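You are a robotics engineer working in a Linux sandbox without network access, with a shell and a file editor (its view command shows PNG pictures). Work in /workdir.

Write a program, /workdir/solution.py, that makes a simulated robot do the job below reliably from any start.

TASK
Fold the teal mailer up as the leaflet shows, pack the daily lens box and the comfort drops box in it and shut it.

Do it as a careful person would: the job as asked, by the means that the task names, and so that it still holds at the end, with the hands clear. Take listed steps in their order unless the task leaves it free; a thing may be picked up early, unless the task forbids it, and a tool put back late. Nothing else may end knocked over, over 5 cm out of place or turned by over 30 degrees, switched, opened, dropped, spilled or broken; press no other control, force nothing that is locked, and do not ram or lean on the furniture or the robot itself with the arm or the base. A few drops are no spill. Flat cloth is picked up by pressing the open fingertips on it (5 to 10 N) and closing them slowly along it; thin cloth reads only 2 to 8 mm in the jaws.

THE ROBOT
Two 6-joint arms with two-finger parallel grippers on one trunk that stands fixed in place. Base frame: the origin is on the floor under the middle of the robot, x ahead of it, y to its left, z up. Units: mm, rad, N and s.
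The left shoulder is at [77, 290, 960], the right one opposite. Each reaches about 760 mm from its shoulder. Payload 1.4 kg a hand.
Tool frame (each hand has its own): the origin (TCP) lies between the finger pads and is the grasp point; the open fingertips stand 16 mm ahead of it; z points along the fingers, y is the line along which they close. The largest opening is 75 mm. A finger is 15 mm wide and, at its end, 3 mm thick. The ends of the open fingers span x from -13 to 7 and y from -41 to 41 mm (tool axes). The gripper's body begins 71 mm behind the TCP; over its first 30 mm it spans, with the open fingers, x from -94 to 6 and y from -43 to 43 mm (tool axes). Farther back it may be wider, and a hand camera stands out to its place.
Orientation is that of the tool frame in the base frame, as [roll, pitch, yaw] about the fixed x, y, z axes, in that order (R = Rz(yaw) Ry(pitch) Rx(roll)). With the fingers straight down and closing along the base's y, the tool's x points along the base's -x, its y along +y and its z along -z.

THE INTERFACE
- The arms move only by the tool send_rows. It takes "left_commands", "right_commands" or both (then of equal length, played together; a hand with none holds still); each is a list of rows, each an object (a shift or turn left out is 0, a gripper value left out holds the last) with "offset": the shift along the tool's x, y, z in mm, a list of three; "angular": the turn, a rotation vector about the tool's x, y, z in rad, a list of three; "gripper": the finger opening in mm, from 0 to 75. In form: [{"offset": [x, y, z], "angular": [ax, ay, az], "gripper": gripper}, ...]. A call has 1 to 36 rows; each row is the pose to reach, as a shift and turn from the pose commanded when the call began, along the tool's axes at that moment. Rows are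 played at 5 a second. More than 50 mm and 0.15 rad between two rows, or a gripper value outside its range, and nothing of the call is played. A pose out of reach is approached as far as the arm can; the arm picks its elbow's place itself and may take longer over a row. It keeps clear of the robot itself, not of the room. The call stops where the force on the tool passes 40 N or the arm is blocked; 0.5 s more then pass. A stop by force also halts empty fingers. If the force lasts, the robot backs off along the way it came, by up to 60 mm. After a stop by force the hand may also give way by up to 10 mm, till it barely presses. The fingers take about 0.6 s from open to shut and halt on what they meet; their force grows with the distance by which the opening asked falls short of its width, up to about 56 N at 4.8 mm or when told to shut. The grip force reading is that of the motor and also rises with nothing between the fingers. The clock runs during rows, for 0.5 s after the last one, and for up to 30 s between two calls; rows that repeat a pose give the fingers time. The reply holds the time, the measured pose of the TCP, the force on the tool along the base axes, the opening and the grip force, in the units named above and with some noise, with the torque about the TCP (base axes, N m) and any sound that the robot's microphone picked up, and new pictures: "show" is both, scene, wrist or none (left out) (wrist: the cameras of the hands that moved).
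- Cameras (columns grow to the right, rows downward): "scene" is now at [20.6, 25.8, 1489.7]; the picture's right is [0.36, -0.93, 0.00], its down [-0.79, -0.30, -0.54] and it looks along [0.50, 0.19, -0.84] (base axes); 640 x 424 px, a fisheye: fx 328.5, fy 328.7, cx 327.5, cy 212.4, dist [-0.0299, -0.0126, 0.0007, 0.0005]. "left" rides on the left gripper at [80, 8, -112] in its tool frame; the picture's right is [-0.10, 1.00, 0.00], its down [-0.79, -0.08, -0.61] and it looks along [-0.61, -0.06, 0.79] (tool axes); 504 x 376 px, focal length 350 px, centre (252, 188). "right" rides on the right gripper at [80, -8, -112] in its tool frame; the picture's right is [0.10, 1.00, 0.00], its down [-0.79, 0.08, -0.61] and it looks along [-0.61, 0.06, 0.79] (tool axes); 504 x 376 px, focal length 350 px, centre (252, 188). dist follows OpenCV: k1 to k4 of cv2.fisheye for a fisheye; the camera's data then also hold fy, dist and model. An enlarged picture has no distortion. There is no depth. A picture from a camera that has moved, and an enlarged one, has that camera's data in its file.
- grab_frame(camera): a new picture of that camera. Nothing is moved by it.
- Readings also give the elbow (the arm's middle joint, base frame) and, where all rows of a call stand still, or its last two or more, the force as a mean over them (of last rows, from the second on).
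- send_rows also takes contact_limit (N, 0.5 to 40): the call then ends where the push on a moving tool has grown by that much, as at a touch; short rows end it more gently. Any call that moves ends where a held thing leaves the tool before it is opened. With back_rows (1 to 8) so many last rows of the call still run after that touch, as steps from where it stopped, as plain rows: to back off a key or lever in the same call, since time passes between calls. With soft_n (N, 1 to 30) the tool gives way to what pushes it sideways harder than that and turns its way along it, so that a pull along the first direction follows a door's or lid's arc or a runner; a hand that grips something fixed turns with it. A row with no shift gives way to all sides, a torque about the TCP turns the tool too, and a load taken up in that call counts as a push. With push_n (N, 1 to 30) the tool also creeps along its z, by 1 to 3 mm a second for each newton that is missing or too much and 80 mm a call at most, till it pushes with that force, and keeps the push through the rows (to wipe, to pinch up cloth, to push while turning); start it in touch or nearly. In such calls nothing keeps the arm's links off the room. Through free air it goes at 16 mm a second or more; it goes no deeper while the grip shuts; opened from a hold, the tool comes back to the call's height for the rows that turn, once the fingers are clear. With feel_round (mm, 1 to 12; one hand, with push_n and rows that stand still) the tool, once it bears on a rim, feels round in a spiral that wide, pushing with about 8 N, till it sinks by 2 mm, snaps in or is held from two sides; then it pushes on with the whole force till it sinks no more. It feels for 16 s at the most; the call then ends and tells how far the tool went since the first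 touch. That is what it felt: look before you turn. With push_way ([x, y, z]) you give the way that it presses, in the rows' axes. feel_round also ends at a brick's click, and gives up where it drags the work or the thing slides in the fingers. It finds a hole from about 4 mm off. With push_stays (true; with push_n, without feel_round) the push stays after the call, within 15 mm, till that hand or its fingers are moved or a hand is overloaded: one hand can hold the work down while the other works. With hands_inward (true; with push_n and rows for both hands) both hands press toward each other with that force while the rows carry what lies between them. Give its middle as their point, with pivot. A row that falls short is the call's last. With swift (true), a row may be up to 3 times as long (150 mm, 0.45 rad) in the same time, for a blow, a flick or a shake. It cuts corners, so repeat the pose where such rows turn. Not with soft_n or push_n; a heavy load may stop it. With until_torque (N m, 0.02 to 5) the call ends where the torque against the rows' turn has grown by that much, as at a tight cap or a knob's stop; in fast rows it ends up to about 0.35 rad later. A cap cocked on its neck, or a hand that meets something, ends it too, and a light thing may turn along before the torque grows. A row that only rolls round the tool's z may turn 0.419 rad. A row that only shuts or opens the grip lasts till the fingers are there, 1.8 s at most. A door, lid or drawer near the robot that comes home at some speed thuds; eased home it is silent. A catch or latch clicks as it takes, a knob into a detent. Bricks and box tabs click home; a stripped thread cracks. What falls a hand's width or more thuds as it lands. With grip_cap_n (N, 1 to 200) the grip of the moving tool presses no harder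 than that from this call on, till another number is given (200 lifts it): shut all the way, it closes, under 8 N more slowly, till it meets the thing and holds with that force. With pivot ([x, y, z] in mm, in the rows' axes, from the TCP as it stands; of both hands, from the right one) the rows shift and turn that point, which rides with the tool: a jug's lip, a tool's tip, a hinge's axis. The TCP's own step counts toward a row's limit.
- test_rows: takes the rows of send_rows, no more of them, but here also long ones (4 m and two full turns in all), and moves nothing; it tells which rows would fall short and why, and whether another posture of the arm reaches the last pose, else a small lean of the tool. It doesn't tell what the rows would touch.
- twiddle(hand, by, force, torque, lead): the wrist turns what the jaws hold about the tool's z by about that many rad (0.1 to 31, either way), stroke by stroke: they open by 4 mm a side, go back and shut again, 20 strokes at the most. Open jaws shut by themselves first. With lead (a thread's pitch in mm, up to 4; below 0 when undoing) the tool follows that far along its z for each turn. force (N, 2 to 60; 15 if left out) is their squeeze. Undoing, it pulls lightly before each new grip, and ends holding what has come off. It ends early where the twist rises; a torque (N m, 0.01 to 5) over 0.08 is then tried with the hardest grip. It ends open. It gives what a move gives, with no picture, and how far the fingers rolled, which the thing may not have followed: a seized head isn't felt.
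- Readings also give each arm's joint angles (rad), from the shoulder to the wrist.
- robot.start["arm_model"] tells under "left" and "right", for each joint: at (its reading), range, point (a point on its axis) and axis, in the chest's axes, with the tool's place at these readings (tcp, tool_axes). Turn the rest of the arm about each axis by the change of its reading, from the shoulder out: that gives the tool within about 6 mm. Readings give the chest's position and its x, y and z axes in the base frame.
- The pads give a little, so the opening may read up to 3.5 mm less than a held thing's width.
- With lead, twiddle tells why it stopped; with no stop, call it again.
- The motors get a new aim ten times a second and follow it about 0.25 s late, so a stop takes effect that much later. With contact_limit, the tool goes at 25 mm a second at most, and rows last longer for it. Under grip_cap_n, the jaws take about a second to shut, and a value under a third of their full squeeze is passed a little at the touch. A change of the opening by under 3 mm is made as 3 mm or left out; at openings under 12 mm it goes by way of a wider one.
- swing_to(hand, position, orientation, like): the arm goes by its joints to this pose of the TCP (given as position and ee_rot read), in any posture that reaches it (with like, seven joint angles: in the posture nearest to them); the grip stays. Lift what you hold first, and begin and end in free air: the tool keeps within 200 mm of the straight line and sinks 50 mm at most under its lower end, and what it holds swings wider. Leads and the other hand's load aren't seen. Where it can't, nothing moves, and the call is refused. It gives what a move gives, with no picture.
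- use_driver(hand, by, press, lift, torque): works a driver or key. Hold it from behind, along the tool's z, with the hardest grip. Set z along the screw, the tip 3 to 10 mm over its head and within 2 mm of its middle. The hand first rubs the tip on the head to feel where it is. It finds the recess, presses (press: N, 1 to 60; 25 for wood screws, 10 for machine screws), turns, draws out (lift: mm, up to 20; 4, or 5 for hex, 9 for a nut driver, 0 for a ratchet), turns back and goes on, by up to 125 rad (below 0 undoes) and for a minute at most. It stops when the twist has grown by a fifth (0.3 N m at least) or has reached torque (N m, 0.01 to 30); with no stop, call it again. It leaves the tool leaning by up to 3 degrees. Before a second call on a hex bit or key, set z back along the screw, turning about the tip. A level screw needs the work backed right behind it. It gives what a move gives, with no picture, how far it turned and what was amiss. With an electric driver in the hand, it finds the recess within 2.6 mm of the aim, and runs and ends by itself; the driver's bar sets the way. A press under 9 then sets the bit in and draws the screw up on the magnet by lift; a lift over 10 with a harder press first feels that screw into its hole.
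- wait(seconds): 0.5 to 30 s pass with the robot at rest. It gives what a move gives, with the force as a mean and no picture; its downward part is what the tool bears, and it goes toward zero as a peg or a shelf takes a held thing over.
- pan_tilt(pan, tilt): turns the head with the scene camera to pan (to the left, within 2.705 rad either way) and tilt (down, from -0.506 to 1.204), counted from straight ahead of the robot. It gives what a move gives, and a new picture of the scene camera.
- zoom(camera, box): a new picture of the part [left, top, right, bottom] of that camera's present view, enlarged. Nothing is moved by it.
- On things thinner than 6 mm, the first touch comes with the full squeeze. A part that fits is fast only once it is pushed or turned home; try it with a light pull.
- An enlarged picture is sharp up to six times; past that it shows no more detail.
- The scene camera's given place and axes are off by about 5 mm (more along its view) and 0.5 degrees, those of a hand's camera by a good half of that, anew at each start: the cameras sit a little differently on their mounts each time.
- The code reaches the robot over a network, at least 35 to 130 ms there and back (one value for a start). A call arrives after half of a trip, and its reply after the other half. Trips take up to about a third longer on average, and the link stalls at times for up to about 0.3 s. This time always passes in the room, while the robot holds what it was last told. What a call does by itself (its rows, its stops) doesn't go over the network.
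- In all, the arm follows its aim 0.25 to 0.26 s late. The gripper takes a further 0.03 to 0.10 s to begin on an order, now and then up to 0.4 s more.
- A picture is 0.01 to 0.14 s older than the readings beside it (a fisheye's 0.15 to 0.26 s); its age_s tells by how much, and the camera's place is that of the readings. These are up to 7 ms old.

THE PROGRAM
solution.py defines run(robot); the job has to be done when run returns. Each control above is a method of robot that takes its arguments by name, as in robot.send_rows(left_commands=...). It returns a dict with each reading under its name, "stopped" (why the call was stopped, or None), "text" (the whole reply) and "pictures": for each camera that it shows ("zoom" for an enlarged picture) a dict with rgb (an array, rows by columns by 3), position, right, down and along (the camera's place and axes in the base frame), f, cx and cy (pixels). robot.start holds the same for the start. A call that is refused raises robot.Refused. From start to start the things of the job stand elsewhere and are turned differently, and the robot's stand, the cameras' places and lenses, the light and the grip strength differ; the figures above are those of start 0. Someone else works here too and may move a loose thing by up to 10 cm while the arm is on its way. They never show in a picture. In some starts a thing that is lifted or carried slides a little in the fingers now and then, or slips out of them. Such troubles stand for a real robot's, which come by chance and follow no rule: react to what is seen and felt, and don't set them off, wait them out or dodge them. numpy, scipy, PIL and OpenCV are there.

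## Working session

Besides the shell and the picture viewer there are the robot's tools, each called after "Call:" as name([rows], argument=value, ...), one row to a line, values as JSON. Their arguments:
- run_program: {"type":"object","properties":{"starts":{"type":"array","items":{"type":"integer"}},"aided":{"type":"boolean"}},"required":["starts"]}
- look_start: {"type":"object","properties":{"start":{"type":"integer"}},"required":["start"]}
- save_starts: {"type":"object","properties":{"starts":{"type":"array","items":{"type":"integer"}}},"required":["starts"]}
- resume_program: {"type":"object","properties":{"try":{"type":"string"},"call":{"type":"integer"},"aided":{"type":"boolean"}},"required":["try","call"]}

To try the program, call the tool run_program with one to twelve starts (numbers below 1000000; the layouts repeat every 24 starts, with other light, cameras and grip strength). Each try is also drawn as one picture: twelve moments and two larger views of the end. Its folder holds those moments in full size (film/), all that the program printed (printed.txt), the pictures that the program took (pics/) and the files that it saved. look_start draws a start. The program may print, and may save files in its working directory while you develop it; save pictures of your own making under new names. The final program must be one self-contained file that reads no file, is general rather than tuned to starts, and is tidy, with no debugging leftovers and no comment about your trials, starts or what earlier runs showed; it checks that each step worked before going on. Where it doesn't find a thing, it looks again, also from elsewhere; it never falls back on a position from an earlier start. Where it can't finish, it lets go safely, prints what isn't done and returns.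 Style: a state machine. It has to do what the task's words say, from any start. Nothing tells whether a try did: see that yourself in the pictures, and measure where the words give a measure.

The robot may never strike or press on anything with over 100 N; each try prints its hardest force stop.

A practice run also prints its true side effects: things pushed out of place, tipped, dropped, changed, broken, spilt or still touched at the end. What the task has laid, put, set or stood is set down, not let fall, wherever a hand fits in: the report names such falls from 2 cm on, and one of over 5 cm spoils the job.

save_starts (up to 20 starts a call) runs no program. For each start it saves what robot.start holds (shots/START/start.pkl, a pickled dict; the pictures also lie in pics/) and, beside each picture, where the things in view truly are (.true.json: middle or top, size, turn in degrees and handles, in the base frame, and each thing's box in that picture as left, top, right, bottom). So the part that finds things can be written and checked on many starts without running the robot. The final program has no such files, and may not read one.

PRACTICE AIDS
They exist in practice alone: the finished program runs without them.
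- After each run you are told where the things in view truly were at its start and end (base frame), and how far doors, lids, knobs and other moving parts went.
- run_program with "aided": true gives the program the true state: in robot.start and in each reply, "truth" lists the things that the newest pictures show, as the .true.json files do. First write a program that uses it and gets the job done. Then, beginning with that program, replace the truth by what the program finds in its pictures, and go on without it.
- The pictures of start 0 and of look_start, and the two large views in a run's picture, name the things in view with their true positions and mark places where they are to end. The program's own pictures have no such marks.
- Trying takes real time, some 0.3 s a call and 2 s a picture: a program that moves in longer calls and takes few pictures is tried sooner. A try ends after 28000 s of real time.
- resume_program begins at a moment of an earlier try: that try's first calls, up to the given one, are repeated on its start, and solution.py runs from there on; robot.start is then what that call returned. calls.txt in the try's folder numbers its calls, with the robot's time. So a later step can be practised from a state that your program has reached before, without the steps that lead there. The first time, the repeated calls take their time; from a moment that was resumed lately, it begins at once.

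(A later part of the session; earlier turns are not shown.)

```bash
cd /workdir && sed -n 900,1330p solution.py
```

```text
def climb(score, x, strides):
    """The nearest peak of a function, found in ever smaller strides."""
    for stride in strides:
        for _ in range(12):
            best = max([x, *(x + stride * np.eye(len(x))), *(x - stride * np.eye(len(x)))], key=score)
            if best is x:
                break
            x = best
    return x


def greyness(picture):
    """From 0 to 1, how much each pixel is like the table's top in colour and light."""
    red, _, blue = cv2.split(picture.rgb)
    return np.clip(1 - 7 * np.abs(red - blue) / (red + blue + 0.02), 0, 1) * np.clip(2 * (red + blue) - 1.2, 0, 1)


def find_edge(picture, shade):
    """The table's front edge, where a shade rises in the picture, with x pointing inward. None if it does not show."""
    across, along = np.arange(150, 360, 0.5), np.arange(-260, 261, 4.0)
    grid = np.stack(np.broadcast_arrays(across[:, None], along, 0), axis=-1)
    shade, choices = np.pad(np.where(picture.clear > 0, shade, np.nan)[1:-1, 1:-1], 1, constant_values=np.nan), []
    for yaw in steps(-8, 8, 0.25):
        profiles = sample(shade, picture.project(on_table(0, 0, yaw).map(grid)))
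        rises = np.sort(profiles[6:] - profiles[:-6], axis=1)       # what is hidden comes last
        shown = np.isfinite(rises).sum(1)
        rises = np.where(shown > 30, rises[np.arange(len(rises)), 35 * shown // 100], 0)
        choices.append((rises.max(), across[np.argmax(rises) + 3], yaw))
    rise, distance, yaw = max(choices)
    return on_table(distance * cosd(yaw), distance * sind(yaw), yaw) if rise > 0.1 else None


def find_clutter(picture):
    """Blocks over everything round the work that is of a warm colour and so is neither table, mailer nor product."""
    cells = np.array(list(every(range(330, 700, 30), range(-660, 661, 30), [TABLE])))
    red, _, blue = sample(cv2.blur(picture.rgb, (9, 9)), picture.project(cells))[:, 0].T
    return [(ORIGIN.shifted(cell + Z * 32), [25, 25, 32]) for cell in cells[red - blue > 0.25 * red + 0.03]]


HEAD_TILT = 1.15
VIEW_RAY = np.array([-0.42, -0.04, 0.91])       # what the left hand's camera sees above the fingers, in tool axes
VIEWS_AN_ARM = 10
TRUNK_RIM, TRUNK_TOP = 174.0, 860.0     # the trunk hides from the head all that lies behind this rim

# One look at the flat blank from a hand: the joints' readings, and the camera's pose in the blank's frame.
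Bearing = namedtuple('Bearing', 'hand joints blank camera')


class Eyes:
    """Takes pictures and places them in the frame in which the hands work."""

    def __init__(self, rig):
        self.rig, self.robot = rig, rig.robot
        self.scene = self.robot.start['pictures']['scene']
        self.fix = ORIGIN       # takes the scene camera from its given pose to its true one

    def turn_head(self, pan):
        """Looks down at the table, so many degrees to the left."""
        reply = self.rig.take(self.robot.pan_tilt(pan=float(np.radians(pan)), tilt=HEAD_TILT))
        self.scene, self.fix = reply['pictures']['scene'], ORIGIN

    def picture(self, data, pose, masked=True):
        picture = Picture(data, pose)
        for hand in self.rig.hands.values() if masked else ():
            picture.blank_out(*hand.balls(hand.pose(), max(hand.width, 0)))
        return picture

    def from_head(self, points, margin):
        """An enlarged picture of some points and of so many mm round them."""
        scene, local = self.scene, self.fix.then(given_pose(self.scene)).local(np.reshape(points, (-1, 3)))
        sideways = np.linalg.norm(local[:, :2], axis=1, keepdims=True) + 1e-9
        pixels = [scene['cx'], scene['cy']] + scene['f'] * local[:, :2] / sideways * np.arctan2(sideways, local[:, 2:])
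        size = scene['rgb'].shape[1::-1]
        middle = np.clip((pixels.min(0) + pixels.max(0)) / 2, 0, size)
        half = max(np.ptp(pixels, axis=0).max() / 2 + margin * scene['f'] / 750, 54)
        box = np.clip([middle - half, middle + half], 0, size)
        data = self.robot.zoom(camera='scene', box=box.ravel().tolist())['pictures']['zoom']
        picture = self.picture(data, self.fix.then(given_pose(data)))
        level = picture.on_level(np.indices(picture.clear.shape[::-1]).T, TRUNK_TOP)
        picture.clear *= self.fix.local(level)[..., 0] > TRUNK_RIM
        return picture

    def overview(self):
        return self.from_head([(240, -480, TABLE), (240, 480, TABLE), (720, 0, TABLE)], 10)

    def from_hand(self, hand, masked=False):
        data = self.robot.grab_frame(camera=hand.name)['pictures'][hand.name]
        return self.picture(data, hand.pose().then(hand.mount), masked)

    def level(self, seen):
        """Corrects the scene camera so that a pose seen on the table comes to lie on it."""
        self.fix = levelled(seen).then(seen.inverted()).then(self.fix)

    def bearing(self, hand, blank):
        """Finds the flat blank in the picture of a hand that stands still. None if it does not show well."""
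        picture, leeway = self.from_hand(hand, masked=True), (25, 25, 20, 4, 4, 4)
        seen = locate(Mailer(blank), picture, 72, (-6, -3, 0, 3, 6))
        seen = refine(seen, picture, [], leeway, (24, 16, 10, 6), sharp=True)[0]
        seen, share = refine(seen, picture, [], leeway, (4, 3, 3), sharp=True)
        if share > 0.8 and len(Sight(seen, picture).borders()[0]) > 90:
            return Bearing(hand, hand.joints(hand.reading), blank, seen.pose.inverted().then(picture.pose))
        return None

    def calibrate(self, bearings):
        """Finds the joints' offsets, the cameras' mounts and the scene camera's shift that explain the bearings."""
        if min(sum(bearing.hand is hand for bearing in bearings) for hand in self.rig.hands.values()) < 6:
            raise Trouble('the hands\' cameras saw too little of the blank')
        first, centre = {hand: 12 * i for i, hand in enumerate(self.rig.hands.values())}, bearings[0].blank
        spread = np.array([*([0.03] * 6 + [3] * 3 + [0.006] * 3) * 2, 8, 8, 0.6])

        def unpack(x, hand):
            x = x[first[hand]:]
            return x[:6], Pose(x[6:9], rotation(x[9:12])).then(hand.mount)

        def shift(x):
            return centre.then(flat(*x[24:])).then(centre.inverted())

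        def misfits(x):
            rows = []
            for hand, q, blank, camera in bearings:
                offsets, mount = unpack(x, hand)
                borne, seen = forward(hand.side, q + offsets + sag(q)), shift(x).then(blank).then(camera).then(mount.inverted())
                rows.append([*borne.at(TIP) - seen.at(TIP), *200 * rotation_vector(borne.R @ seen.R.T)])
            return np.array(rows)

        x = spread * least_squares(lambda z: np.append(misfits(z * spread), 0.7 * z), np.zeros(27), loss='soft_l1').x
        if np.median(np.linalg.norm(misfits(x)[:, :3], axis=1)) > 3:
            raise Trouble('the views of the blank do not agree')
        for hand in first:
            hand.offsets, hand.mount = unpack(x, hand)
        self.fix = shift(x).then(self.fix)


def viewing(point, axes, distance):
    """The pose of the left hand with these axes whose camera sees a point from so far."""
    return placing(point, axes, np.array([80, 8, -112]) + distance * VIEW_RAY)


def calibration_views(hand, blank):
    """Poses from which a hand sees the flat blank well, with its joints set as differently as can be."""
    side, views = hand.side, []
    for toward, tilt, camera, distance in every((-90, -45, 0, 90, 180), (0, 20, 35, 50), range(60, 241, 30), (280, 380)):
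        pose = viewing(np.zeros(3), leaning(toward, tilt, camera), distance)
        steep, pose = (pose.R @ VIEW_RAY)[2] < -0.55, pose.mirrored(side).shifted(blank.at(50, 0, 0))
        if steep and hand.margin(pose) > 0.15:
            centres, radii = hand.balls(pose, 0)
            low, high = (centres - radii[:, None]).min(0), (centres + radii[:, None]).max(0)
            if low[2] > TABLE + 90 and low[0] > 130 and high[0] < blank.p[0] + 230 and max(-low[1] * side, -high[1] * side) < 330 \
                    and room_round((centres, radii), TRUNK) > 60:
                views.append(hand.joints(pose))
    views, chosen = np.array(views), [0]
    while len(chosen) < min(VIEWS_AN_ARM, len(views)):
        chosen.append(np.argmax(np.linalg.norm(views[:, None] - views[chosen], axis=2).min(1)))
    return [forward(side, q) for q in sorted(views[chosen], key=lambda q: q[5])]


# ---------------------------------------------------------------- the job

FRONT_RIM = 117.0   # from the middle of the base to the rim of the flat front wall
BENCH_X = 385.0     # how far ahead of the robot the mailer is best worked on
BENCH_SHIFT = 50.0  # and how far to either side it may be
OVERHANG = 29.0     # how far the blank stands out over the table's edge when it is tipped
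LID_REACH = 80.0    # how far from its crease the lid is pushed

BENCH_TOLERANCES = (16, 20, 6)     # mm along and across, and degrees
EAR_FOLDED = 68.0   # from this angle on, the rising side wall takes an ear along
UPRIGHT = 84.0      # and from this one on, the back wall lets a side wall be latched
LATCHED = {'outer': 89.6, 'top': 81.0, 'inner': 98.3, 'front ear': 90.0, 'back ear': 90.0}
SPRUNG = {'outer': 50.0, 'top': 42.0, 'inner': 68.0}     # a rolled wall that is let go without its tabs in their slots

# How far a fit may shift (mm) and turn (degrees) the mailer.
ON_TABLE, TIPPED = (10, 10, 0.5, 0.7, 0.7, 5), (10, 10, 5, 1, 4, 5)

# How the left hand leans (toward, tilt, camera) while it pushes an ear to 0, 40, 80, 115 and 150 degrees.
EAR_LEANS = {'back': ([-89, -88, -55, -42, -34], [57, 58, 62, 62, 60], [153, 161, 182, 184, 178]),
             'front': ([-76, -76, -88, -92, -94], [50, 50, 48, 48, 47], [72, 64, 72, 87, 95])}
# The same for a wing, from -30 degrees on.
WING_LEANS = ([-91, -75, -62, -43, -22, -17], [68, 72, 71, 66, 62, 62], [162, 160, 160, 160, 160, 160])
# The angles of lid and tuck, and how far from its crease the tuck is pushed, on the lid's way down.
LID_WAY = [(10, 68, 25), (26, 66, 28), (34, 68, 37), (38, 92, 37), (42, 116, 37), (46, 118, 37), (58, 118, 36), (67, 108, 30)]
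# Where the left hand's fingertips may press on the blank, how it leans and how hard it presses: to slide the blank, to tip it
# and to hold its base down. The later choices serve where the first is out of reach or too near the trunk.
SLIDING, TIPPING, HOLDING = ([Way(touching(np.array([u, v, CARD]), leaning(*lean), -Z), 0, -Z * newtons)
                              for u, v, *lean, newtons in choices] for choices in (
    [(0, 120, 0, 0, 180, 8), (-10, 120, 0, 15, 180, 8), (-25, 120, 0, 25, 180, 8),
     (12, 120, 0, 0, 150, 8), (35, 120, 0, 0, 150, 8)],
    [(-109, 25, -140, 27, 105, 3), (-109, 25, -143, 47, 108, 3)],
    [(-15, 30, -32, 37, 105, 15), (-1, 55, -15, 31, 105, 13)]))
# The tool in a product's frame: off its middle, so that the gripper's body stays over it.
GRASP = placing(np.array([-17.0, 0, 5]), leaning(0, 0, 180))


def of_side(angles, side):
    return {(name, side): angle for name, angle in angles.items()}


def back_way(angle):
    """Along the back wall from its crease, and square to its inner face, in the mailer's frame."""
    return X * cosd(angle) + Z * sind(angle), Z * cosd(angle) - X * sind(angle)


def front_way(angle):
    """Along the front wall from its crease, and square to its inner face, in the mailer's frame."""
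    return Z * sind(angle) - X * cosd(angle), Z * cosd(angle) + X * sind(angle)


def outer_face(name, angles, u, v):
    """Where a place on a panel's outer face is in the mailer's frame at these angles, and which way is inward there."""
    frame = Mailer(ORIGIN, angles).frames()[name]
    return frame.at(u, v, 0), frame.R[:, 2]


def tipped_back(angle):
    """The mailer's frame, in itself, when the base is tipped up about its back crease."""
    return flat(54, 0, 0).then(Pose(np.zeros(3), turn(Y, angle))).then(flat(-54, 0, 0))


def astride_side(u, z, lean):
    """The left hand with the left ears or the whole left wall between its fingers, which point down and to the back."""
    return placing(np.array([u, 85, z]), pointing([sind(lean), 0, -cosd(lean)], Y), (7, 0, 16))


def across_lid(tilt, lean=42):
    """Tool axes for the left hand closing across the lid's hinge, tilted toward the back and leaning inward."""
    return pointing([sind(tilt) * cosd(lean), -sind(lean), -cosd(tilt) * cosd(lean)], np.array([cosd(tilt), 0, sind(tilt)]))


class Job:
    """The steps of the job, and what is known of the things on the table."""

    def __init__(self, robot):
        self.rig = Rig(robot)
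        self.eyes = Eyes(self.rig)
        self.hands = self.rig.hands
        self.mailer = None
        self.edge = self.bench = None   # the table's edge in front of the work, and where the mailer is best worked on
        self.clutter = []
        self.free = []                  # the creases that have been folded and are not held by anything
        self.former = {}                # the angles that the creases last worked on had before
        self.latched = []               # the sides whose walls are held by their tabs
        self.lying = {}                 # the poses of the products on the table
        self.packed = []
        self.carried = None             # the hand that holds a product, and the way back to where it was
        self.tuck_set = False           # whether the tuck has been bent since the lid was last lifted by it
        self.lid_down = False           # whether the lid has been swung down
        self.lid_home = False           # and whether it was felt to go all the way

    # ------------------------------------------------------------ looking

    def expect(self, angles):
        """Notes where some creases will come to rest if the work on them goes well."""
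        self.former.update({name: self.mailer.angles[name] for name in angles if name not in self.former})
        self.free += [name for name in angles if name not in self.free]
        self.mailer = self.mailer.folded(angles)

    def lock(self, angles):
        """Notes that some creases are held at these angles."""
        self.mailer = self.mailer.folded(angles)
        self.free = [name for name in self.free if name not in angles]
        self.former = {name: angle for name, angle in self.former.items() if name not in angles}

    def sightings(self, leeway):
        """Fits of the mailer, first where and as it should be, then as it was before, then anywhere on the table."""
        guesses = [self.mailer]
        if self.former:
            guesses += [self.mailer.folded({name: angle + share * (self.mailer.angles[name] - angle)
                                            for name, angle in self.former.items()}) for share in (0, 0.5)]
        spans = {}
        for name in sorted(self.free, key=list(PANELS).index):
            angles = [guess.angles[name] for guess in guesses]
            spans[name] = (min(angles) - 21, max(angles) + 21)
        picture = self.eyes.from_head(np.vstack([guess.corners() for guess in guesses]), 35)
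        for guess in guesses:
            yield fit(guess, picture, spans, leeway)
        overview = self.eyes.overview()
        for guess in guesses:
            guess = locate(guess, overview, 160, steps(-60, 60, 5))
            yield fit(guess, self.eyes.from_head(guess.corners(), 35), spans, leeway)

    def sight(self, leeway=ON_TABLE):
        """The mailer as the head sees it."""
        best, best_share = None, 0.0
        for seen, share in self.sightings(leeway):
            if share > best_share:
                best, best_share = seen, share
            if share > 0.72:
                break
        if best_share < 0.55:
            raise Trouble('the mailer cannot be made out')
        return best

    def look(self, leeway=ON_TABLE):
        seen = self.sight(leeway)
        self.mailer, self.former = Mailer(levelled(seen.pose), seen.angles), {}

    def confirm(self):
        """Makes sure, just before a hand touches it, that the mailer is still where it was."""
        seen = self.sight()
        distance, angle = levelled(seen.pose).gap(self.mailer.pose)
        if distance > 6 or angle > 0.05:
            self.mailer = Mailer(levelled(seen.pose), self.mailer.angles)
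            raise Trouble('the mailer has been moved')

    def look_at_lid(self):
        """Measures the angles of lid and tuck from the side, as they do not show well from above."""
        for hand in sorted(self.hands.values(), key=lambda hand: hand.side * self.mailer.pose.p[1]):
            with suppress(Trouble):
                self.look()
            self.travel(hand, self.placed(viewing(np.array([-15, 0, 85]), leaning(-90, 32, 90), 360), hand.side), 0)
            self.rig.go({hand: [hand.aim]}, hold=1)
            seen, share = fit_lid(self.mailer, self.eyes.from_hand(hand, masked=True))
            self.park(hand)
            if share > 0.6:
                self.lock({name: seen.angles[name] for name in ('lid', 'tuck')})
                return
        raise Trouble('the lid cannot be made out')

    def find(self, product):
        """Looks for a product on the table: from the head where it last lay and all over, then from the hands."""
        def pictures():
            if product in self.lying:
                yield self.eyes.from_head(self.lying[product].p, 130)
            yield self.eyes.overview()
            for side in self.hands:
                yield self.eyes.from_head([(250, 100 * side, TABLE), (600, 600 * side, TABLE)], 20)
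            for hand in self.hands.values():
                yield self.eyes.from_hand(hand)
            for hand, y in every(self.hands.values(), (400, 120)):
                self.travel(hand, placing(np.array([350, y, TABLE + 190]), leaning(0, 15, 180)).mirrored(hand.side))
                yield self.eyes.from_hand(hand)

        for picture in pictures():
            pose = find_product(product, picture)
            if pose is not None:
                self.lying[product] = pose
                return pose
        raise Trouble(f'the {product.name} is not to be seen')

    def take_stock(self):
        """With the hands out of the way, finds the mailer and the products that are yet to be packed."""
        self.park()
        if self.lid_down:
            self.look_at_lid()
        self.look()
        for product in PRODUCTS[len(self.packed):]:
            if product is PRODUCTS[len(self.packed)] and len(self.latched) == 2 and self.lies_inside(product):
                self.packed.append(product)
                self.lying.pop(product, None)
                return
            self.find(product)

    def find_blank(self):
        """Searches the table for the flat blank: straight ahead, then with the head turned to either side."""
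        for pan in (0, 20, -20):
            self.eyes.turn_head(pan)
            in_sight = Mailer(on_table(450 * cosd(pan), 450 * sind(pan), 0))
            self.mailer = locate(in_sight, self.eyes.overview(), 200, steps(-90, 90, 5))
            with suppress(Trouble):
                return self.sight((20, 20, 8, 0.7, 0.7, 10))
        raise Trouble('the blank is not to be seen')

    def table_edge(self):
        """Looks for the table's front edge: from the head, and from the hands where the trunk hides it from there."""
        def sightings():
            picture = self.eyes.from_head([(220, -260, TABLE), (340, 260, TABLE)], 20)
            yield find_edge(picture, np.log(picture.rgb.mean(2) + 0.02))      # the table's side is darker than its top
            for hand in self.hands.values():
                self.travel(hand, viewing(np.array([300, 50, TABLE]), leaning(0, 0, 105), 310).mirrored(hand.side), 0)
                self.rig.go({hand: [hand.aim]}, hold=1)
                picture = self.eyes.from_hand(hand, masked=True)
                self.park(hand)
                yield find_edge(picture, greyness(picture))

        for edge in sightings():
            if edge is not None:
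                return edge
        raise Trouble('the table\'s edge is not to be seen')

    def survey(self):
        """Finds the blank, calibrates hands and cameras on it, and finds the table's edge and what lies about."""
        rig, eyes = self.rig, self.eyes
        self.mailer, self.clutter = None, [(on_table(550, 0, 0), [300, 700, 60])]
        for hand in self.hands.values():
            rig.anchor(hand)
        self.park()
        seen = self.find_blank()
        eyes.level(seen.pose)
        self.mailer, bearings = Mailer(levelled(seen.pose)), []
        behind_blank = (on_table(self.mailer.corners()[:, 0].max() + 60, 0, 0), [50, 700, 300])
        self.clutter.append(behind_blank)
        for hand in self.hands.values():
            for pose in calibration_views(hand, self.mailer.pose):
                self.travel(hand, pose, 0)
                rig.go({hand: [hand.aim]}, hold=1)
                bearings.append(eyes.bearing(hand, self.mailer.pose))
            self.park(hand)
            self.confirm()
        eyes.calibrate([bearing for bearing in bearings if bearing])
        for hand in self.hands.values():
            hand.forget()
            rig.anchor(hand)
        self.look()
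        self.clutter = [*find_clutter(eyes.overview()), behind_blank]
        edge = self.table_edge()
        self.edge = edge.shifted(edge.R[:, 1] * (np.clip(self.mailer.pose.p[1], -BENCH_SHIFT, BENCH_SHIFT) - edge.p[1]))
        self.bench = on_table(max(BENCH_X, self.edge.p[0] + 85), self.edge.p[1], 0)

    # ------------------------------------------------------------ moves that many steps share

    def placed(self, pose, side=1):
        """A pose given in the mailer's frame for its left half, taken to that side in the room."""
        return self.mailer.pose.then(pose.mirrored(side))

    def on_side(self, way, side):
        return Way(self.placed(way.pose, side), way.grip, self.way(way.push * [1, side, 1]))

    def way(self, *direction):
        return self.mailer.pose.R @ np.ravel(direction)

    def roomier_side(self, poses):
        """The side whose hand is freer, of its joints' limits and of the clutter, in the poses that a function gives for it."""
        def freedom(hand, pose):
            eased = hand.relieved(pose)
            if hand.margin(eased) < JOINT_ROOM / 2:
                return -100
            room = room_round(hand.balls(eased, 75), self.clutter)
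            return min(room, 35) + 30 * min(hand.margin(eased), 0.3) - 60 * pose.gap(eased)[1]
        return max(self.hands, key=lambda side: min(freedom(self.hands[side], pose) for pose in poses(side)))

    def comfort(self, hand, spot, places):
        """How much room, up to 20 mm, a hand has to press on a spot of the mailer, at each of some places for that."""
```

```bash
cd /workdir && sed -n 1330,1790p solution.py
```

```text
        """How much room, up to 20 mm, a hand has to press on a spot of the mailer, at each of some places for that."""
        rooms = [20]
        for place in places:
            pose, blocks = place.then(spot.pose.mirrored(hand.side)), Mailer(place, self.mailer.angles).blocks()
            raised = [block for block in blocks if block[0].p[2] > TABLE + 10]
            commanded = arm_balls(hand.side, hand.wanted(spot._replace(pose=pose)), 0)
            rooms += [70 * hand.margin(pose), room_round(hand.balls(pose, 0), TRUNK + raised), room_round(commanded, TRUNK) + 4]
        return min(rooms)

    def best_spot(self, hand, spots, *later):
        """The first of some spots that leaves a hand room where the mailer is and will be, or else the roomiest."""
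        return max(spots, key=lambda spot: self.comfort(hand, spot, (self.mailer.pose, *later)))

    def travel(self, hand, pose, grip=None):
        """Takes a hand to a pose, round all that is known to be on the table."""
        products = [(pose.shifted(Z * product.size[2] / 2), np.divide(product.size, 2)) for product, pose in self.lying.items()]
        self.rig.travel(hand, pose, self.clutter + products + (self.mailer.blocks() if self.mailer else []), grip)

    def park(self, *hands):
        for hand in hands or self.hands.values():
            if hand.aim.pose.gap(PARKED.mirrored(hand.side))[0] > 10:
                self.travel(hand, PARKED.mirrored(hand.side))
                self.rig.anchor(hand)

    def hover(self, hand, pose, grip, height=22):
        """Brings a hand straight over a pose."""
        self.travel(hand, pose.shifted(Z * height), grip)

    def press(self, poses, newtons):
        """Sets hovering hands {hand: pose} down and presses."""
        self.rig.go({hand: [Way(pose.shifted(Z * 5))] for hand, pose in poses.items()}, pace=12)
        self.rig.settle(*poses, tolerance=1.5)
        self.rig.go({hand: [Way(pose), Way(pose, push=-Z * newtons / 2), Way(pose, push=-Z * newtons)]
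                     for hand, pose in poses.items()}, pace=4, hold=1)

    def lift(self, *hands, by=Z * 22):
        self.rig.go({hand: [Way(hand.aim.pose), Way(hand.aim.pose.shifted(by))] for hand in hands}, pace=15)

    def hold_down(self, hand, pose, grip, newtons):
        self.hover(hand, pose, grip)
        self.confirm()
        self.press({hand: pose}, newtons)

    def pinch(self, hand):
        self.rig.settle(hand)
        self.rig.set_grip(hand, 0)
        self.check_pinch(hand)

    def check_pinch(self, hand):
        if hand.width < 0.8:
            raise Trouble('there is no card between the fingers')

    def back_off(self):
        """Puts down what is carried, lets go, and draws both hands straight back from wherever they are."""
        rig = self.rig
        for hand in self.hands.values():
            hand.aim = Way(hand.pose())
        if self.carried:
            (hand, way_back), self.carried = self.carried, None
            rig.follow({hand: [Way(pose.shifted(Z * 45 * (pose.p[2] > TABLE + 60))) for pose in way_back]}, pace=15)
        for hand in sorted(self.hands.values(), key=Hand.gripping):
            pose = hand.pose()
            if pose.gap(PARKED.mirrored(hand.side))[0] < 30:
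                continue
            rig.follow({hand: [Way(pose)]})
            if hand.gripping():
                rig.set_grip(hand, min(hand.width + 16, 75))
            for by in (20 * Z - 70 * pose.R[:, 2], 45 * Z - 35 * pose.R[:, 2], 70 * Z):
                if all(rig.can_reach(hand, pose.shifted(by * share)) for share in (0.35, 0.7, 1)):
                    with suppress(Trouble):
                        rig.follow({hand: [Way(pose.shifted(by))]}, pace=12)
                        break

    # ------------------------------------------------------------ placing the blank

    def near(self, goal, along, across, skew):
        """Whether the mailer is within so many mm and degrees of a pose."""
        off = goal.inverted().then(self.mailer.pose)
        return (np.abs([*off.p[:2], yaw_of(off)]) < (along, across, skew)).all()

    def drag(self, goal, *tolerances):
        """Slides the blank to a pose with a fingertip on each side wall, as upright as the arms' reach allows."""
        if self.near(goal, *tolerances):
            return
        aim, beyond = self.mailer.pose, np.zeros(3)
        farthest = aim.toward(goal, 1.2)
        spots = {hand: self.best_spot(hand, SLIDING, farthest) for hand in self.hands.values()}
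        if aim.gap(goal)[0] > 70 and any(self.comfort(hand, spot, (aim, farthest)) < 12 for hand, spot in spots.items()):
            self.drag(aim.toward(goal, 0.5), *BENCH_TOLERANCES)
            self.drag(goal, *tolerances)
            return
        spots = {hand: spot.pose.mirrored(hand.side) for hand, spot in spots.items()}
        pulls = {hand: capped(goal.at(spot.at(TIP)) - aim.at(spot.at(TIP)), 2.6) - Z * 8 for hand, spot in spots.items()}
        for hand, spot in spots.items():
            self.hover(hand, aim.then(spot), 0)
        self.confirm()
        self.press({hand: aim.then(spot) for hand, spot in spots.items()}, 8)
        for _ in range(7):
            last, aim = aim, goal.then(flat(*beyond))
            self.mailer = Mailer(goal, self.mailer.angles)
            self.rig.go({hand: [Way(last.toward(aim, share).then(spot), push=pulls[hand]) for share in (0.25, 0.5, 0.75, 1)]
                         for hand, spot in spots.items()}, pace=8, hold=1)
            self.look()
            if self.near(goal, *np.multiply(tolerances, 0.6)):
                break
            short = self.mailer.pose.inverted().then(goal)
            beyond = np.clip(beyond + [*short.p[:2], yaw_of(short)], (-35, -35, -12), (35, 35, 12))
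        self.lift(*spots)
        self.look()
        if not self.near(goal, *tolerances):
            raise Trouble('the blank would not slide into place')

    def bring_to_bench(self):
        """Slides the mailer to where both hands reach all round it, by its front wall if that is up."""
        if self.mailer.angles['front'] < 60:
            self.drag(self.bench, *BENCH_TOLERANCES)
            return
        hand = self.hands[1 if self.mailer.pose.p[1] > 0 else -1]
        self.pinch_front(hand)
        self.mailer = Mailer(self.bench, self.mailer.angles)
        self.bear_down(hand)
        self.let_go_front(hand)

    # ------------------------------------------------------------ back wall

    def under_lid(self, side, angle):
        """The hand of that side with its lower finger under the lid, which lies in line with the back wall."""
        along, inward = back_way(angle)
        axes, grip = pointing([0.18, -1, -0.3], -inward), np.interp(angle, [45, 105], [75, 30])
        return self.on_side(Way(placing([54, 54, CARD / 2] + 120 * along - inward * CARD / 2, axes, (7, grip / 2, 16)), grip), side)

    def raise_back_wall(self):
        """Tips the blank over the table's edge to get a finger under the lid, then swings lid and back wall up."""
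        self.drag(self.edge.shifted(self.edge.R[:, 0] * (FRONT_RIM - OVERHANG)), 5, 18, 3)
        side = self.roomier_side(lambda side: [self.under_lid(side, 7).pose.shifted(self.way(-18, 100 * side, 6))])
        rig, worker, helper = self.rig, self.hands[side], self.hands[-side]
        tipper = self.placed(self.best_spot(helper, TIPPING).pose, -side)
        over_front = tipper.shifted(self.way(18, 0, 26))
        under = self.under_lid(side, 7).pose
        outside = under.shifted(self.way(-18, 100 * side, 6))
        self.park(worker)
        self.travel(helper, over_front, 0)
        self.hover(worker, outside, 75, 30)
        self.confirm()
        rig.move(helper, tipper.shifted(Z * 4), pace=10)
        rig.settle(helper)
        rig.move(helper, tipper.shifted(-Z * 4), push=-Z * 3, pace=2, hold=1)
        rig.go({worker: [Way(outside), Way(under)]}, pace=20)
        rig.go({helper: [Way(helper.aim.pose), Way(tipper.shifted(Z * 8)), Way(over_front)]}, pace=15)
        self.look(TIPPED)
        hold = self.on_side(self.best_spot(helper, HOLDING), -side)
        self.hover(helper, hold.pose, 0)
        self.press({helper: hold.pose}, -hold.push[2])
        self.expect({'back': 48})
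        rig.go({worker: [self.under_lid(side, angle) for angle in steps(7, 105, 5)]}, hold=3)
        rig.go({worker: [self.under_lid(side, angle) for angle in steps(105, 36, 5)]})
        rig.move(worker, worker.aim.pose.shifted(self.way(-18, 110 * side, 25)))
        self.lift(helper)

    def behind_lid(self, side, angle):
        """The hand of that side with its fingertips against the outer face of the lid."""
        along, inward = back_way(angle)
        spot = [54, 55, CARD / 2] + np.interp(angle, [45, 100], [115, 145]) * along - inward * CARD / 2
        return self.placed(touching(spot, leaning(-88, 62, -178), inward), side)

    def crease_back_wall(self):
        """Folds the back wall far over, so that it springs back to about upright."""
        start = self.mailer.angles['back'] - 18
        side = self.roomier_side(lambda side: [self.behind_lid(side, start).shifted(self.way(0, 100 * side, 22))])
        rig, worker, holder = self.rig, self.hands[side], self.hands[-side]
        self.hold_down(holder, self.placed(placing(np.array([0, 185, CARD]), leaning(-100, 29, -100)), -side), 75, 16)
        self.travel(worker, self.behind_lid(side, start).shifted(self.way(0, 100 * side, 22)), 0)
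        rig.move(worker, self.behind_lid(side, start), pace=25)
        rig.go({worker: [Way(self.behind_lid(side, angle)) for angle in steps(start, 147, 5)]})
        self.expect({'back': 81})
        rig.wait(12)
        rig.go({worker: [Way(self.behind_lid(side, angle)) for angle in steps(147, 68, 5)]})
        rig.move(worker, worker.aim.pose.shifted(self.way(10, 100 * side, 30)))
        self.lift(holder)

    # ------------------------------------------------------------ front wall

    def astride_front(self, side, angle, tip=0.0):
        """The hand of that side with the front wall between its fingers, while the base is tipped back by some degrees."""
        frame = Mailer(tipped_back(tip), {'front': angle}).frames()['front']
        return self.placed(frame.then(placing(np.array([-80, 42, CARD / 2]), pointing([cosd(32), -sind(32), 0], Z))), side)

    def on_back_of_blank(self, side, angle):
        """The hand of that side with its fingertips on the lid, which lies in line with the back wall."""
        along, inward = back_way(angle)
        return self.placed(touching([54, 45, CARD / 2] + 86 * along + inward * CARD / 2, leaning(-50, 35, 120), -inward), side)

    def raise_front_wall(self):
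        """Presses the lid down, which lifts the front wall; then takes that and bends it up against the table."""
        side, tip = (-1 if self.mailer.pose.p[1] > 0 else 1), self.mailer.angles['back']
        rig, worker, helper = self.rig, self.hands[side], self.hands[-side]
        self.park(worker)
        self.hover(helper, self.on_back_of_blank(-side, tip), 0)
        self.confirm()
        rig.go({helper: [Way(self.on_back_of_blank(-side, angle)) for angle in steps(tip, 6, 6)]}, pace=10)
        self.press({helper: self.on_back_of_blank(-side, 0)}, 6)
        astride = self.astride_front(side, 0, tip)
        blocks = Mailer(self.mailer.pose.then(tipped_back(tip)), self.mailer.angles).blocks()
        rig.travel(worker, astride.shifted(self.way(front_way(tip)[0] * 55)), self.clutter + blocks, 50)
        rig.move(worker, astride, pace=15)
        self.pinch(worker)
        self.lift(helper, by=self.way(0, -60 * side, 120))
        self.expect({'front': 48})
        rig.go({worker: [Way(self.astride_front(side, 92 * share, tip * (1 - share)), push=-Z * 6 * share)
                         for share in steps(0, 1, 0.08)]}, hold=8)
        rig.ease(worker, [Way(self.astride_front(side, angle)) for angle in steps(88, 58, 6)])
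        rig.set_grip(worker, 40)
        self.lift(worker, by=self.way(front_way(65)[0] * 55))

    def outside_front(self, side, angle, push=0.0):
        """The hand of that side astride the front wall, its near finger against the wall's outer face."""
        tilt, lean, grip, depth = (np.interp(angle, [30, 60, 90, 120, 145], row) for row in (
            [30, 28, 20, 15, 10], [25, 30, 34, 36, 36], [75, 75, 50, 30, 30], [18, 18, 14, 10, 9]))
        along, inward = front_way(angle)
        down = X * sind(tilt) - Z * cosd(tilt)
        axes = pointing(down * cosd(lean) - Y * sind(lean), cross(down, Y))
        rim = [-54, 22, CARD / 2] + 62 * along - inward * CARD / 2
        tip = rim + depth * (down if angle < 90 - tilt else -along)
        return self.on_side(Way(placing(tip, axes, (7, -grip / 2, 16)), grip, inward * push), side)

    def crease_front_wall(self):
        """Hooks the raised front wall and folds it far over, so that it springs back to about upright."""
        first = self.mailer.angles['front'] - 10
        side = 1 if self.mailer.pose.p[1] > 0 else -1
        rig, worker, holder = self.rig, self.hands[side], self.hands[-side]
        self.park(worker)
        self.hold_down(holder, self.placed(touching(np.array([17, 36, CARD]), leaning(-110, 39, 75), -Z), -side), 0, 25)
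        hooked = self.outside_front(side, first).pose
        beside = hooked.shifted(self.way(-12, 0, 2))
        self.hover(worker, beside, 75, 35)
        rig.go({worker: [Way(beside), Way(hooked)]}, pace=8)
        self.expect({'front': 90, ('front ear', 1): -9, ('front ear', -1): -9})
        rig.go({holder: [holder.aim._replace(push=self.way(-3, 0, -25))],
                worker: [self.outside_front(side, angle, min((angle - first) / 5, 4)) for angle in steps(first, first + 25, 5)]})
        rig.strive(worker, [self.outside_front(side, angle, 5) for angle in steps(first + 30, 140, 5)], 13)
        rig.strive(worker, [self.outside_front(side, angle)._replace(push=self.way(2, 0, -9)) for angle in steps(143, 150, 3)], 18)
        rig.wait(8)
        rig.ease(worker, [self.outside_front(side, angle) for angle in steps(150, 140, 4)])
        rig.go({worker: [self.outside_front(side, angle) for angle in steps(135, 75, 5)]})
        self.lift(worker, by=self.way(-10, 10 * side, 45))
        self.lift(holder, by=self.way(0, -25 * side, 25))

    # ------------------------------------------------------------ ears

    def behind_ear(self, wall, side, angle, push=0.0):
        """The hand of that side with its fingertips against the outer face of an ear, low down."""
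        axes, ear = leaning(*(np.interp(angle, [0, 40, 80, 115, 150], row) for row in EAR_LEANS[wall])), (wall + ' ear', 1)
        if wall == 'back':      # this wall gives way to the push, which lifts the ear's lower edge toward the fingertips
            end, slope = 1, min(self.mailer.angles['back'], 67) + np.interp(angle, [30, 80, 115, 150], [13, 0, 0, 11])
        else:
            end, slope = -1, 87
        spot, inward = outer_face(ear, {ear: max(angle, 0), wall: slope}, 69.5 * end + 1.5, 119)
        spot = spot + min(angle, 0) * np.array([-0.75 * end, 0, 0]) - Y * np.interp(angle, [-25, 0], [10, 0])
        return self.on_side(Way(touching(spot, axes, inward), 0, inward * push), side)

    def pinch_front(self, hand):
        """Takes the upright front wall from above."""
        astride = self.astride_front(hand.side, min(self.mailer.angles['front'], 88))
        self.travel(hand, astride.shifted(Z * 58), 36)
        self.confirm()
        self.rig.move(hand, astride.shifted(Z * 2), pace=15)
        self.pinch(hand)

    def bear_down(self, hand):
        """Sets the pinched mailer down with its front wall upright, and presses it on the table."""
        upright = self.astride_front(hand.side, 87)
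        self.check_pinch(hand)
        self.rig.go({hand: [Way(upright.shifted(Z * 3)), *(Way(upright, push=-Z * newtons) for newtons in (0, 10, 20))]}, pace=12)
        self.check_pinch(hand)

    def hold_front(self, hand):
        self.pinch_front(hand)
        self.bear_down(hand)
        self.look()

    def let_go_front(self, hand):
        self.rig.go({hand: [Way(hand.aim.pose)]})
        self.rig.set_grip(hand, 30)
        self.lift(hand, by=Z * 58)

    def crease_ears(self, side):
        """Folds both ears of a side far in, so that they spring back to about square."""
        rig, worker, holder = self.rig, self.hands[side], self.hands[-side]
        self.hold_front(holder)
        for wall in ('back', 'front'):
            if self.mailer.angles[wall + ' ear', side] > EAR_FOLDED:
                continue
            first = min(self.mailer.angles[wall + ' ear', side], 0) - 25
            start = self.behind_ear(wall, side, first).pose
            self.travel(worker, start.shifted(self.way(0, 25 * side, 12)), 0)
            rig.move(worker, start, pace=15)
            self.expect({(wall + ' ear', side): 85})
            rig.go({worker: [self.behind_ear(wall, side, angle, np.clip(angle / 10, 0, 1.5)) for angle in steps(first, 20, 8)]})
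            rig.strive(worker, [self.behind_ear(wall, side, angle, 2) for angle in steps(28, 152, 8)], 7, stride=3)
            rig.wait(6)
            rig.ease(worker, [self.behind_ear(wall, side, angle) for angle in steps(150, 60, 8)])
            self.lift(worker, by=self.way(-8, 25 * side, 25))
        self.let_go_front(holder)

    # ------------------------------------------------------------ side walls

    def astride_back_ear(self, side, angle):
        """The hand of that side with the back ear alone between its fingers, while the back wall is at this angle."""
        return self.placed(tipped_back(90 - angle).then(astride_side(29, 25, 45)), side)

    def over_back_ear(self, hand):
        astride = self.astride_back_ear(hand.side, self.mailer.angles['back'])
        self.travel(hand, astride.shifted(-60 * astride.R[:, 2]), 36)

    def hold_back_ear(self, hand):
        """Takes the back ear that the hand is over, and holds the mailer down by it."""
        self.rig.move(hand, self.astride_back_ear(hand.side, self.mailer.angles['back']), pace=15)
        self.pinch(hand)
        self.draw_ear_down(hand)

    def draw_ear_down(self, hand):
        """Draws a pinched back ear down on the base, which sets the back wall upright."""
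        first = self.mailer.angles['back']
        self.expect({'back': 90})
        self.rig.go({hand: [Way(self.astride_back_ear(hand.side, first + share * (91 - first)), push=-Z * 10 * share)
                            for share in steps(0, 1, 0.2)]})
        self.rig.move(hand, hand.aim.pose, push=-Z * 16, hold=1)
        self.look()

    def let_go_back_ear(self, hand):
        """Opens while the mailer is still pressed down a little, so that it does not swing about the ear."""
        self.rig.move(hand, hand.aim.pose, push=-Z * 7)
        self.rig.set_grip(hand, 24)
        self.lift(hand, by=self.way(-40, 0, 55))

    def rolling_side(self, side, fold, push=0.0):
        """The hand of that side on a side wall whose three creases are folded by so many degrees in all."""
        inward_lean, forward_lean, u = (np.interp(fold, [20, 50, 90, 120, 200, 250], row) for row in (
            [58, 52, 22, 0, 0, 0], [0, 0, 20, 35, 35, 43], [-30, -30, -22, -14, -12, 12]))
        axes = pointing([np.tan(np.radians(forward_lean)), -np.tan(np.radians(inward_lean)), -1], Y)
        over = max(fold - 90, 0)
        top = min(0.8 * over, 88)
        angles = {('outer', 1): min(fold, 90), ('top', 1): top, ('inner', 1): over - top}
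        ramp = 103 - inward_lean
        if fold < ramp:
            rim, inward = outer_face(('inner', 1), angles, u, 218)
            spot = rim - 22 * (Y * cosd(ramp) + Z * sind(ramp))
        else:
            spot, inward = outer_face(('inner', 1), angles, u, np.interp(fold, [50, 100, 150, 195, 245], [196, 196, 180, 180, 203]))
        grip = np.interp(fold, [115, 165], [0, 44]) if fold < 180 else np.interp(fold, [180, 225, 270], [106, 96, 93]) - spot[1]
        tip = (np.interp(fold, [90, 150], [1.5, 7]), -grip / 2 - np.interp(fold, [150, 210], [2.5, 0]), 16)
        return self.on_side(Way(placing(spot, axes, tip), grip, inward * push), side)

    def round_side(self, side, angle, curl=0.0):
        """The hand of that side round a curled side wall: one finger keeps it at this angle, the other curls it (0 to 1)."""
        spot, inward = outer_face(('outer', 1), {('outer', 1): angle}, -14 + 26 * curl, 138 - 25 * curl)
        forward, across = (np.interp(angle, [35, 90], row) for row in ([0.3, 0.6], [1.2, 0.55]))
        axes, grip = pointing([forward + 0.3 * curl, across * (curl - 1), -1], Y), 75 - 50 * curl
        return self.on_side(Way(placing(spot, axes, (7, grip / 2, 16)), grip, 2 * inward - 3 * curl * Z), side)

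    def raise_flat_side(self, side):
        """Lifts the mailer to get a fingertip under a flat side wall, sets it down, and raises and curls the wall."""
        rig, worker, holder = self.rig, self.hands[side], self.hands[-side]
        under = self.rolling_side(side, 20).pose
        outside = under.shifted(self.way(0, 40 * side, 8))
        self.pinch_front(holder)
        self.hover(worker, outside, 0)
        raised = holder.aim.pose.shifted(Z * 50) if self.latched else self.astride_front(-side, 72).shifted(Z * 85)
        rig.go({holder: [Way(holder.aim.pose), Way(raised)]}, pace=15)
        self.check_pinch(holder)
        rig.go({worker: [Way(outside), Way(under)]}, pace=12)
        self.bear_down(holder)
        self.look()
        self.expect(of_side(SPRUNG, side))
        rig.strive(worker, [self.rolling_side(side, fold, 2) for fold in steps(20, 90, 5)], 6, stride=4)
        rig.strive(worker, [self.rolling_side(side, fold, 5) for fold in steps(96, 180, 7)], 14)

    def set_back_upright(self, side):
        """While one hand keeps the first side wall curled, the other goes from the front wall to a back ear."""
        rig, worker, holder = self.rig, self.hands[side], self.hands[-side]
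        self.expect({('outer', side): 90, ('top', side): 65, ('inner', side): 27})
        self.let_go_front(holder)
        self.look()
        self.over_back_ear(holder)
        self.hold_back_ear(holder)
        if self.mailer.angles['back'] < UPRIGHT:    # give the other back ear more room under the curled wall
            rig.ease(worker, [self.rolling_side(side, fold) for fold in steps(180, 150, 6)])
            self.draw_ear_down(holder)
            rig.strive(worker, [self.rolling_side(side, fold, 5) for fold in steps(152, 180, 7)], 14)
        self.expect(of_side(SPRUNG, side))

    def roll_flat_side(self, side):
        """Rolls a side wall that lies flat until it is between the fingers."""
        rig, worker = self.rig, self.hands[side]
        self.raise_flat_side(side)
        if not self.latched:
            self.set_back_upright(side)
        rig.strive(worker, [self.rolling_side(side, fold)._replace(push=-Z * 6) for fold in steps(187, 215, 7)], 14)
        rig.ease(worker, [self.rolling_side(side, fold) for fold in steps(222, 250, 7)])

    def roll_curled_side(self, side):
        """Rolls a side wall that has sprung back until it is between the fingers."""
        rig, worker, holder = self.rig, self.hands[side], self.hands[-side]
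        if self.latched:
            self.hold_front(holder)
        else:
            self.over_back_ear(holder)
            self.confirm()
            self.hold_back_ear(holder)
        first = self.mailer.angles['outer', side] - 10
        start = self.round_side(side, first).pose
        self.travel(worker, start.shifted(-45 * start.R[:, 2]), 75)
        rig.move(worker, start, pace=12)
        rig.strive(worker, [self.round_side(side, angle) for angle in steps(first, 90, 5)], 6, stride=4)
        rig.strive(worker, [self.round_side(side, 90, curl) for curl in steps(0.1, 1, 0.08)], 8)

    def seat_tabs(self, hand):
        """Squeezes a rolled wall until its tabs are over their slots, then leans the gripper's body on its top."""
        def astride(*place):
            return self.placed(astride_side(*place), hand.side)

        rig, tabs = self.rig, 2 * len(self.latched) + 2
        for z in (14, 12, 10):
            rig.move(hand, astride(16, z, 43), 30, pace=4)
            rig.set_grip(hand, 0)
            rig.wait(1)
            if hand.width < 11:
                break
        rig.set_grip(hand, 0, newtons=10)
        rig.go({hand: [Way(astride(18, 17, 47)), Way(astride(21, 21, 52))]}, pace=2, hold=1)
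        for z in steps(20, 8, 1.2):
            if rig.clicks >= tabs or hand.force[2] > 31 or not rig.follow({hand: [Way(astride(21, z, 52), push=-Z * 8)]}, hold=2):
                break
        rig.move(hand, astride(21, 20, 52))
        rig.set_grip(hand, 30)
        return rig.clicks >= tabs

    def roll_side_wall(self, side):
        """Raises a side wall, rolls its inner half over the ears and squeezes its tabs into their slots."""
        worker, holder, angles = self.hands[side], self.hands[-side], self.mailer.angles
        roll = self.roll_curled_side if angles['top', side] + angles['inner', side] > 45 else self.roll_flat_side
        let_go = self.let_go_front if self.latched else self.let_go_back_ear
        roll(side)
        if self.seat_tabs(worker):
            self.latched.append(side)
            self.lock(of_side(LATCHED, side))
        self.lift(worker, by=self.way(-45, 0, 65))
        let_go(holder)
        if len(self.latched) == 2:
            self.lock({'front': 90, 'back': 91})

    # ------------------------------------------------------------ packing

    def inside_lid(self, side, angle, push=0.0):
        """The hand of that side with its fingertips against the inner face of the lid."""
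        spot, inward = outer_face('lid', {'back': 90, 'lid': angle}, 200, 35)
        axes = leaning(*(np.interp(angle, [-45, -20, 0], row) for row in ([-30, -25, -21], [55, 61, 70], [160, 158, 155])))
        return self.on_side(Way(touching(spot + CARD * inward, axes, -inward), 0, -inward * push), side)

    def open_lid(self):
        """Bends the lid back, out of the wrists' way."""
```

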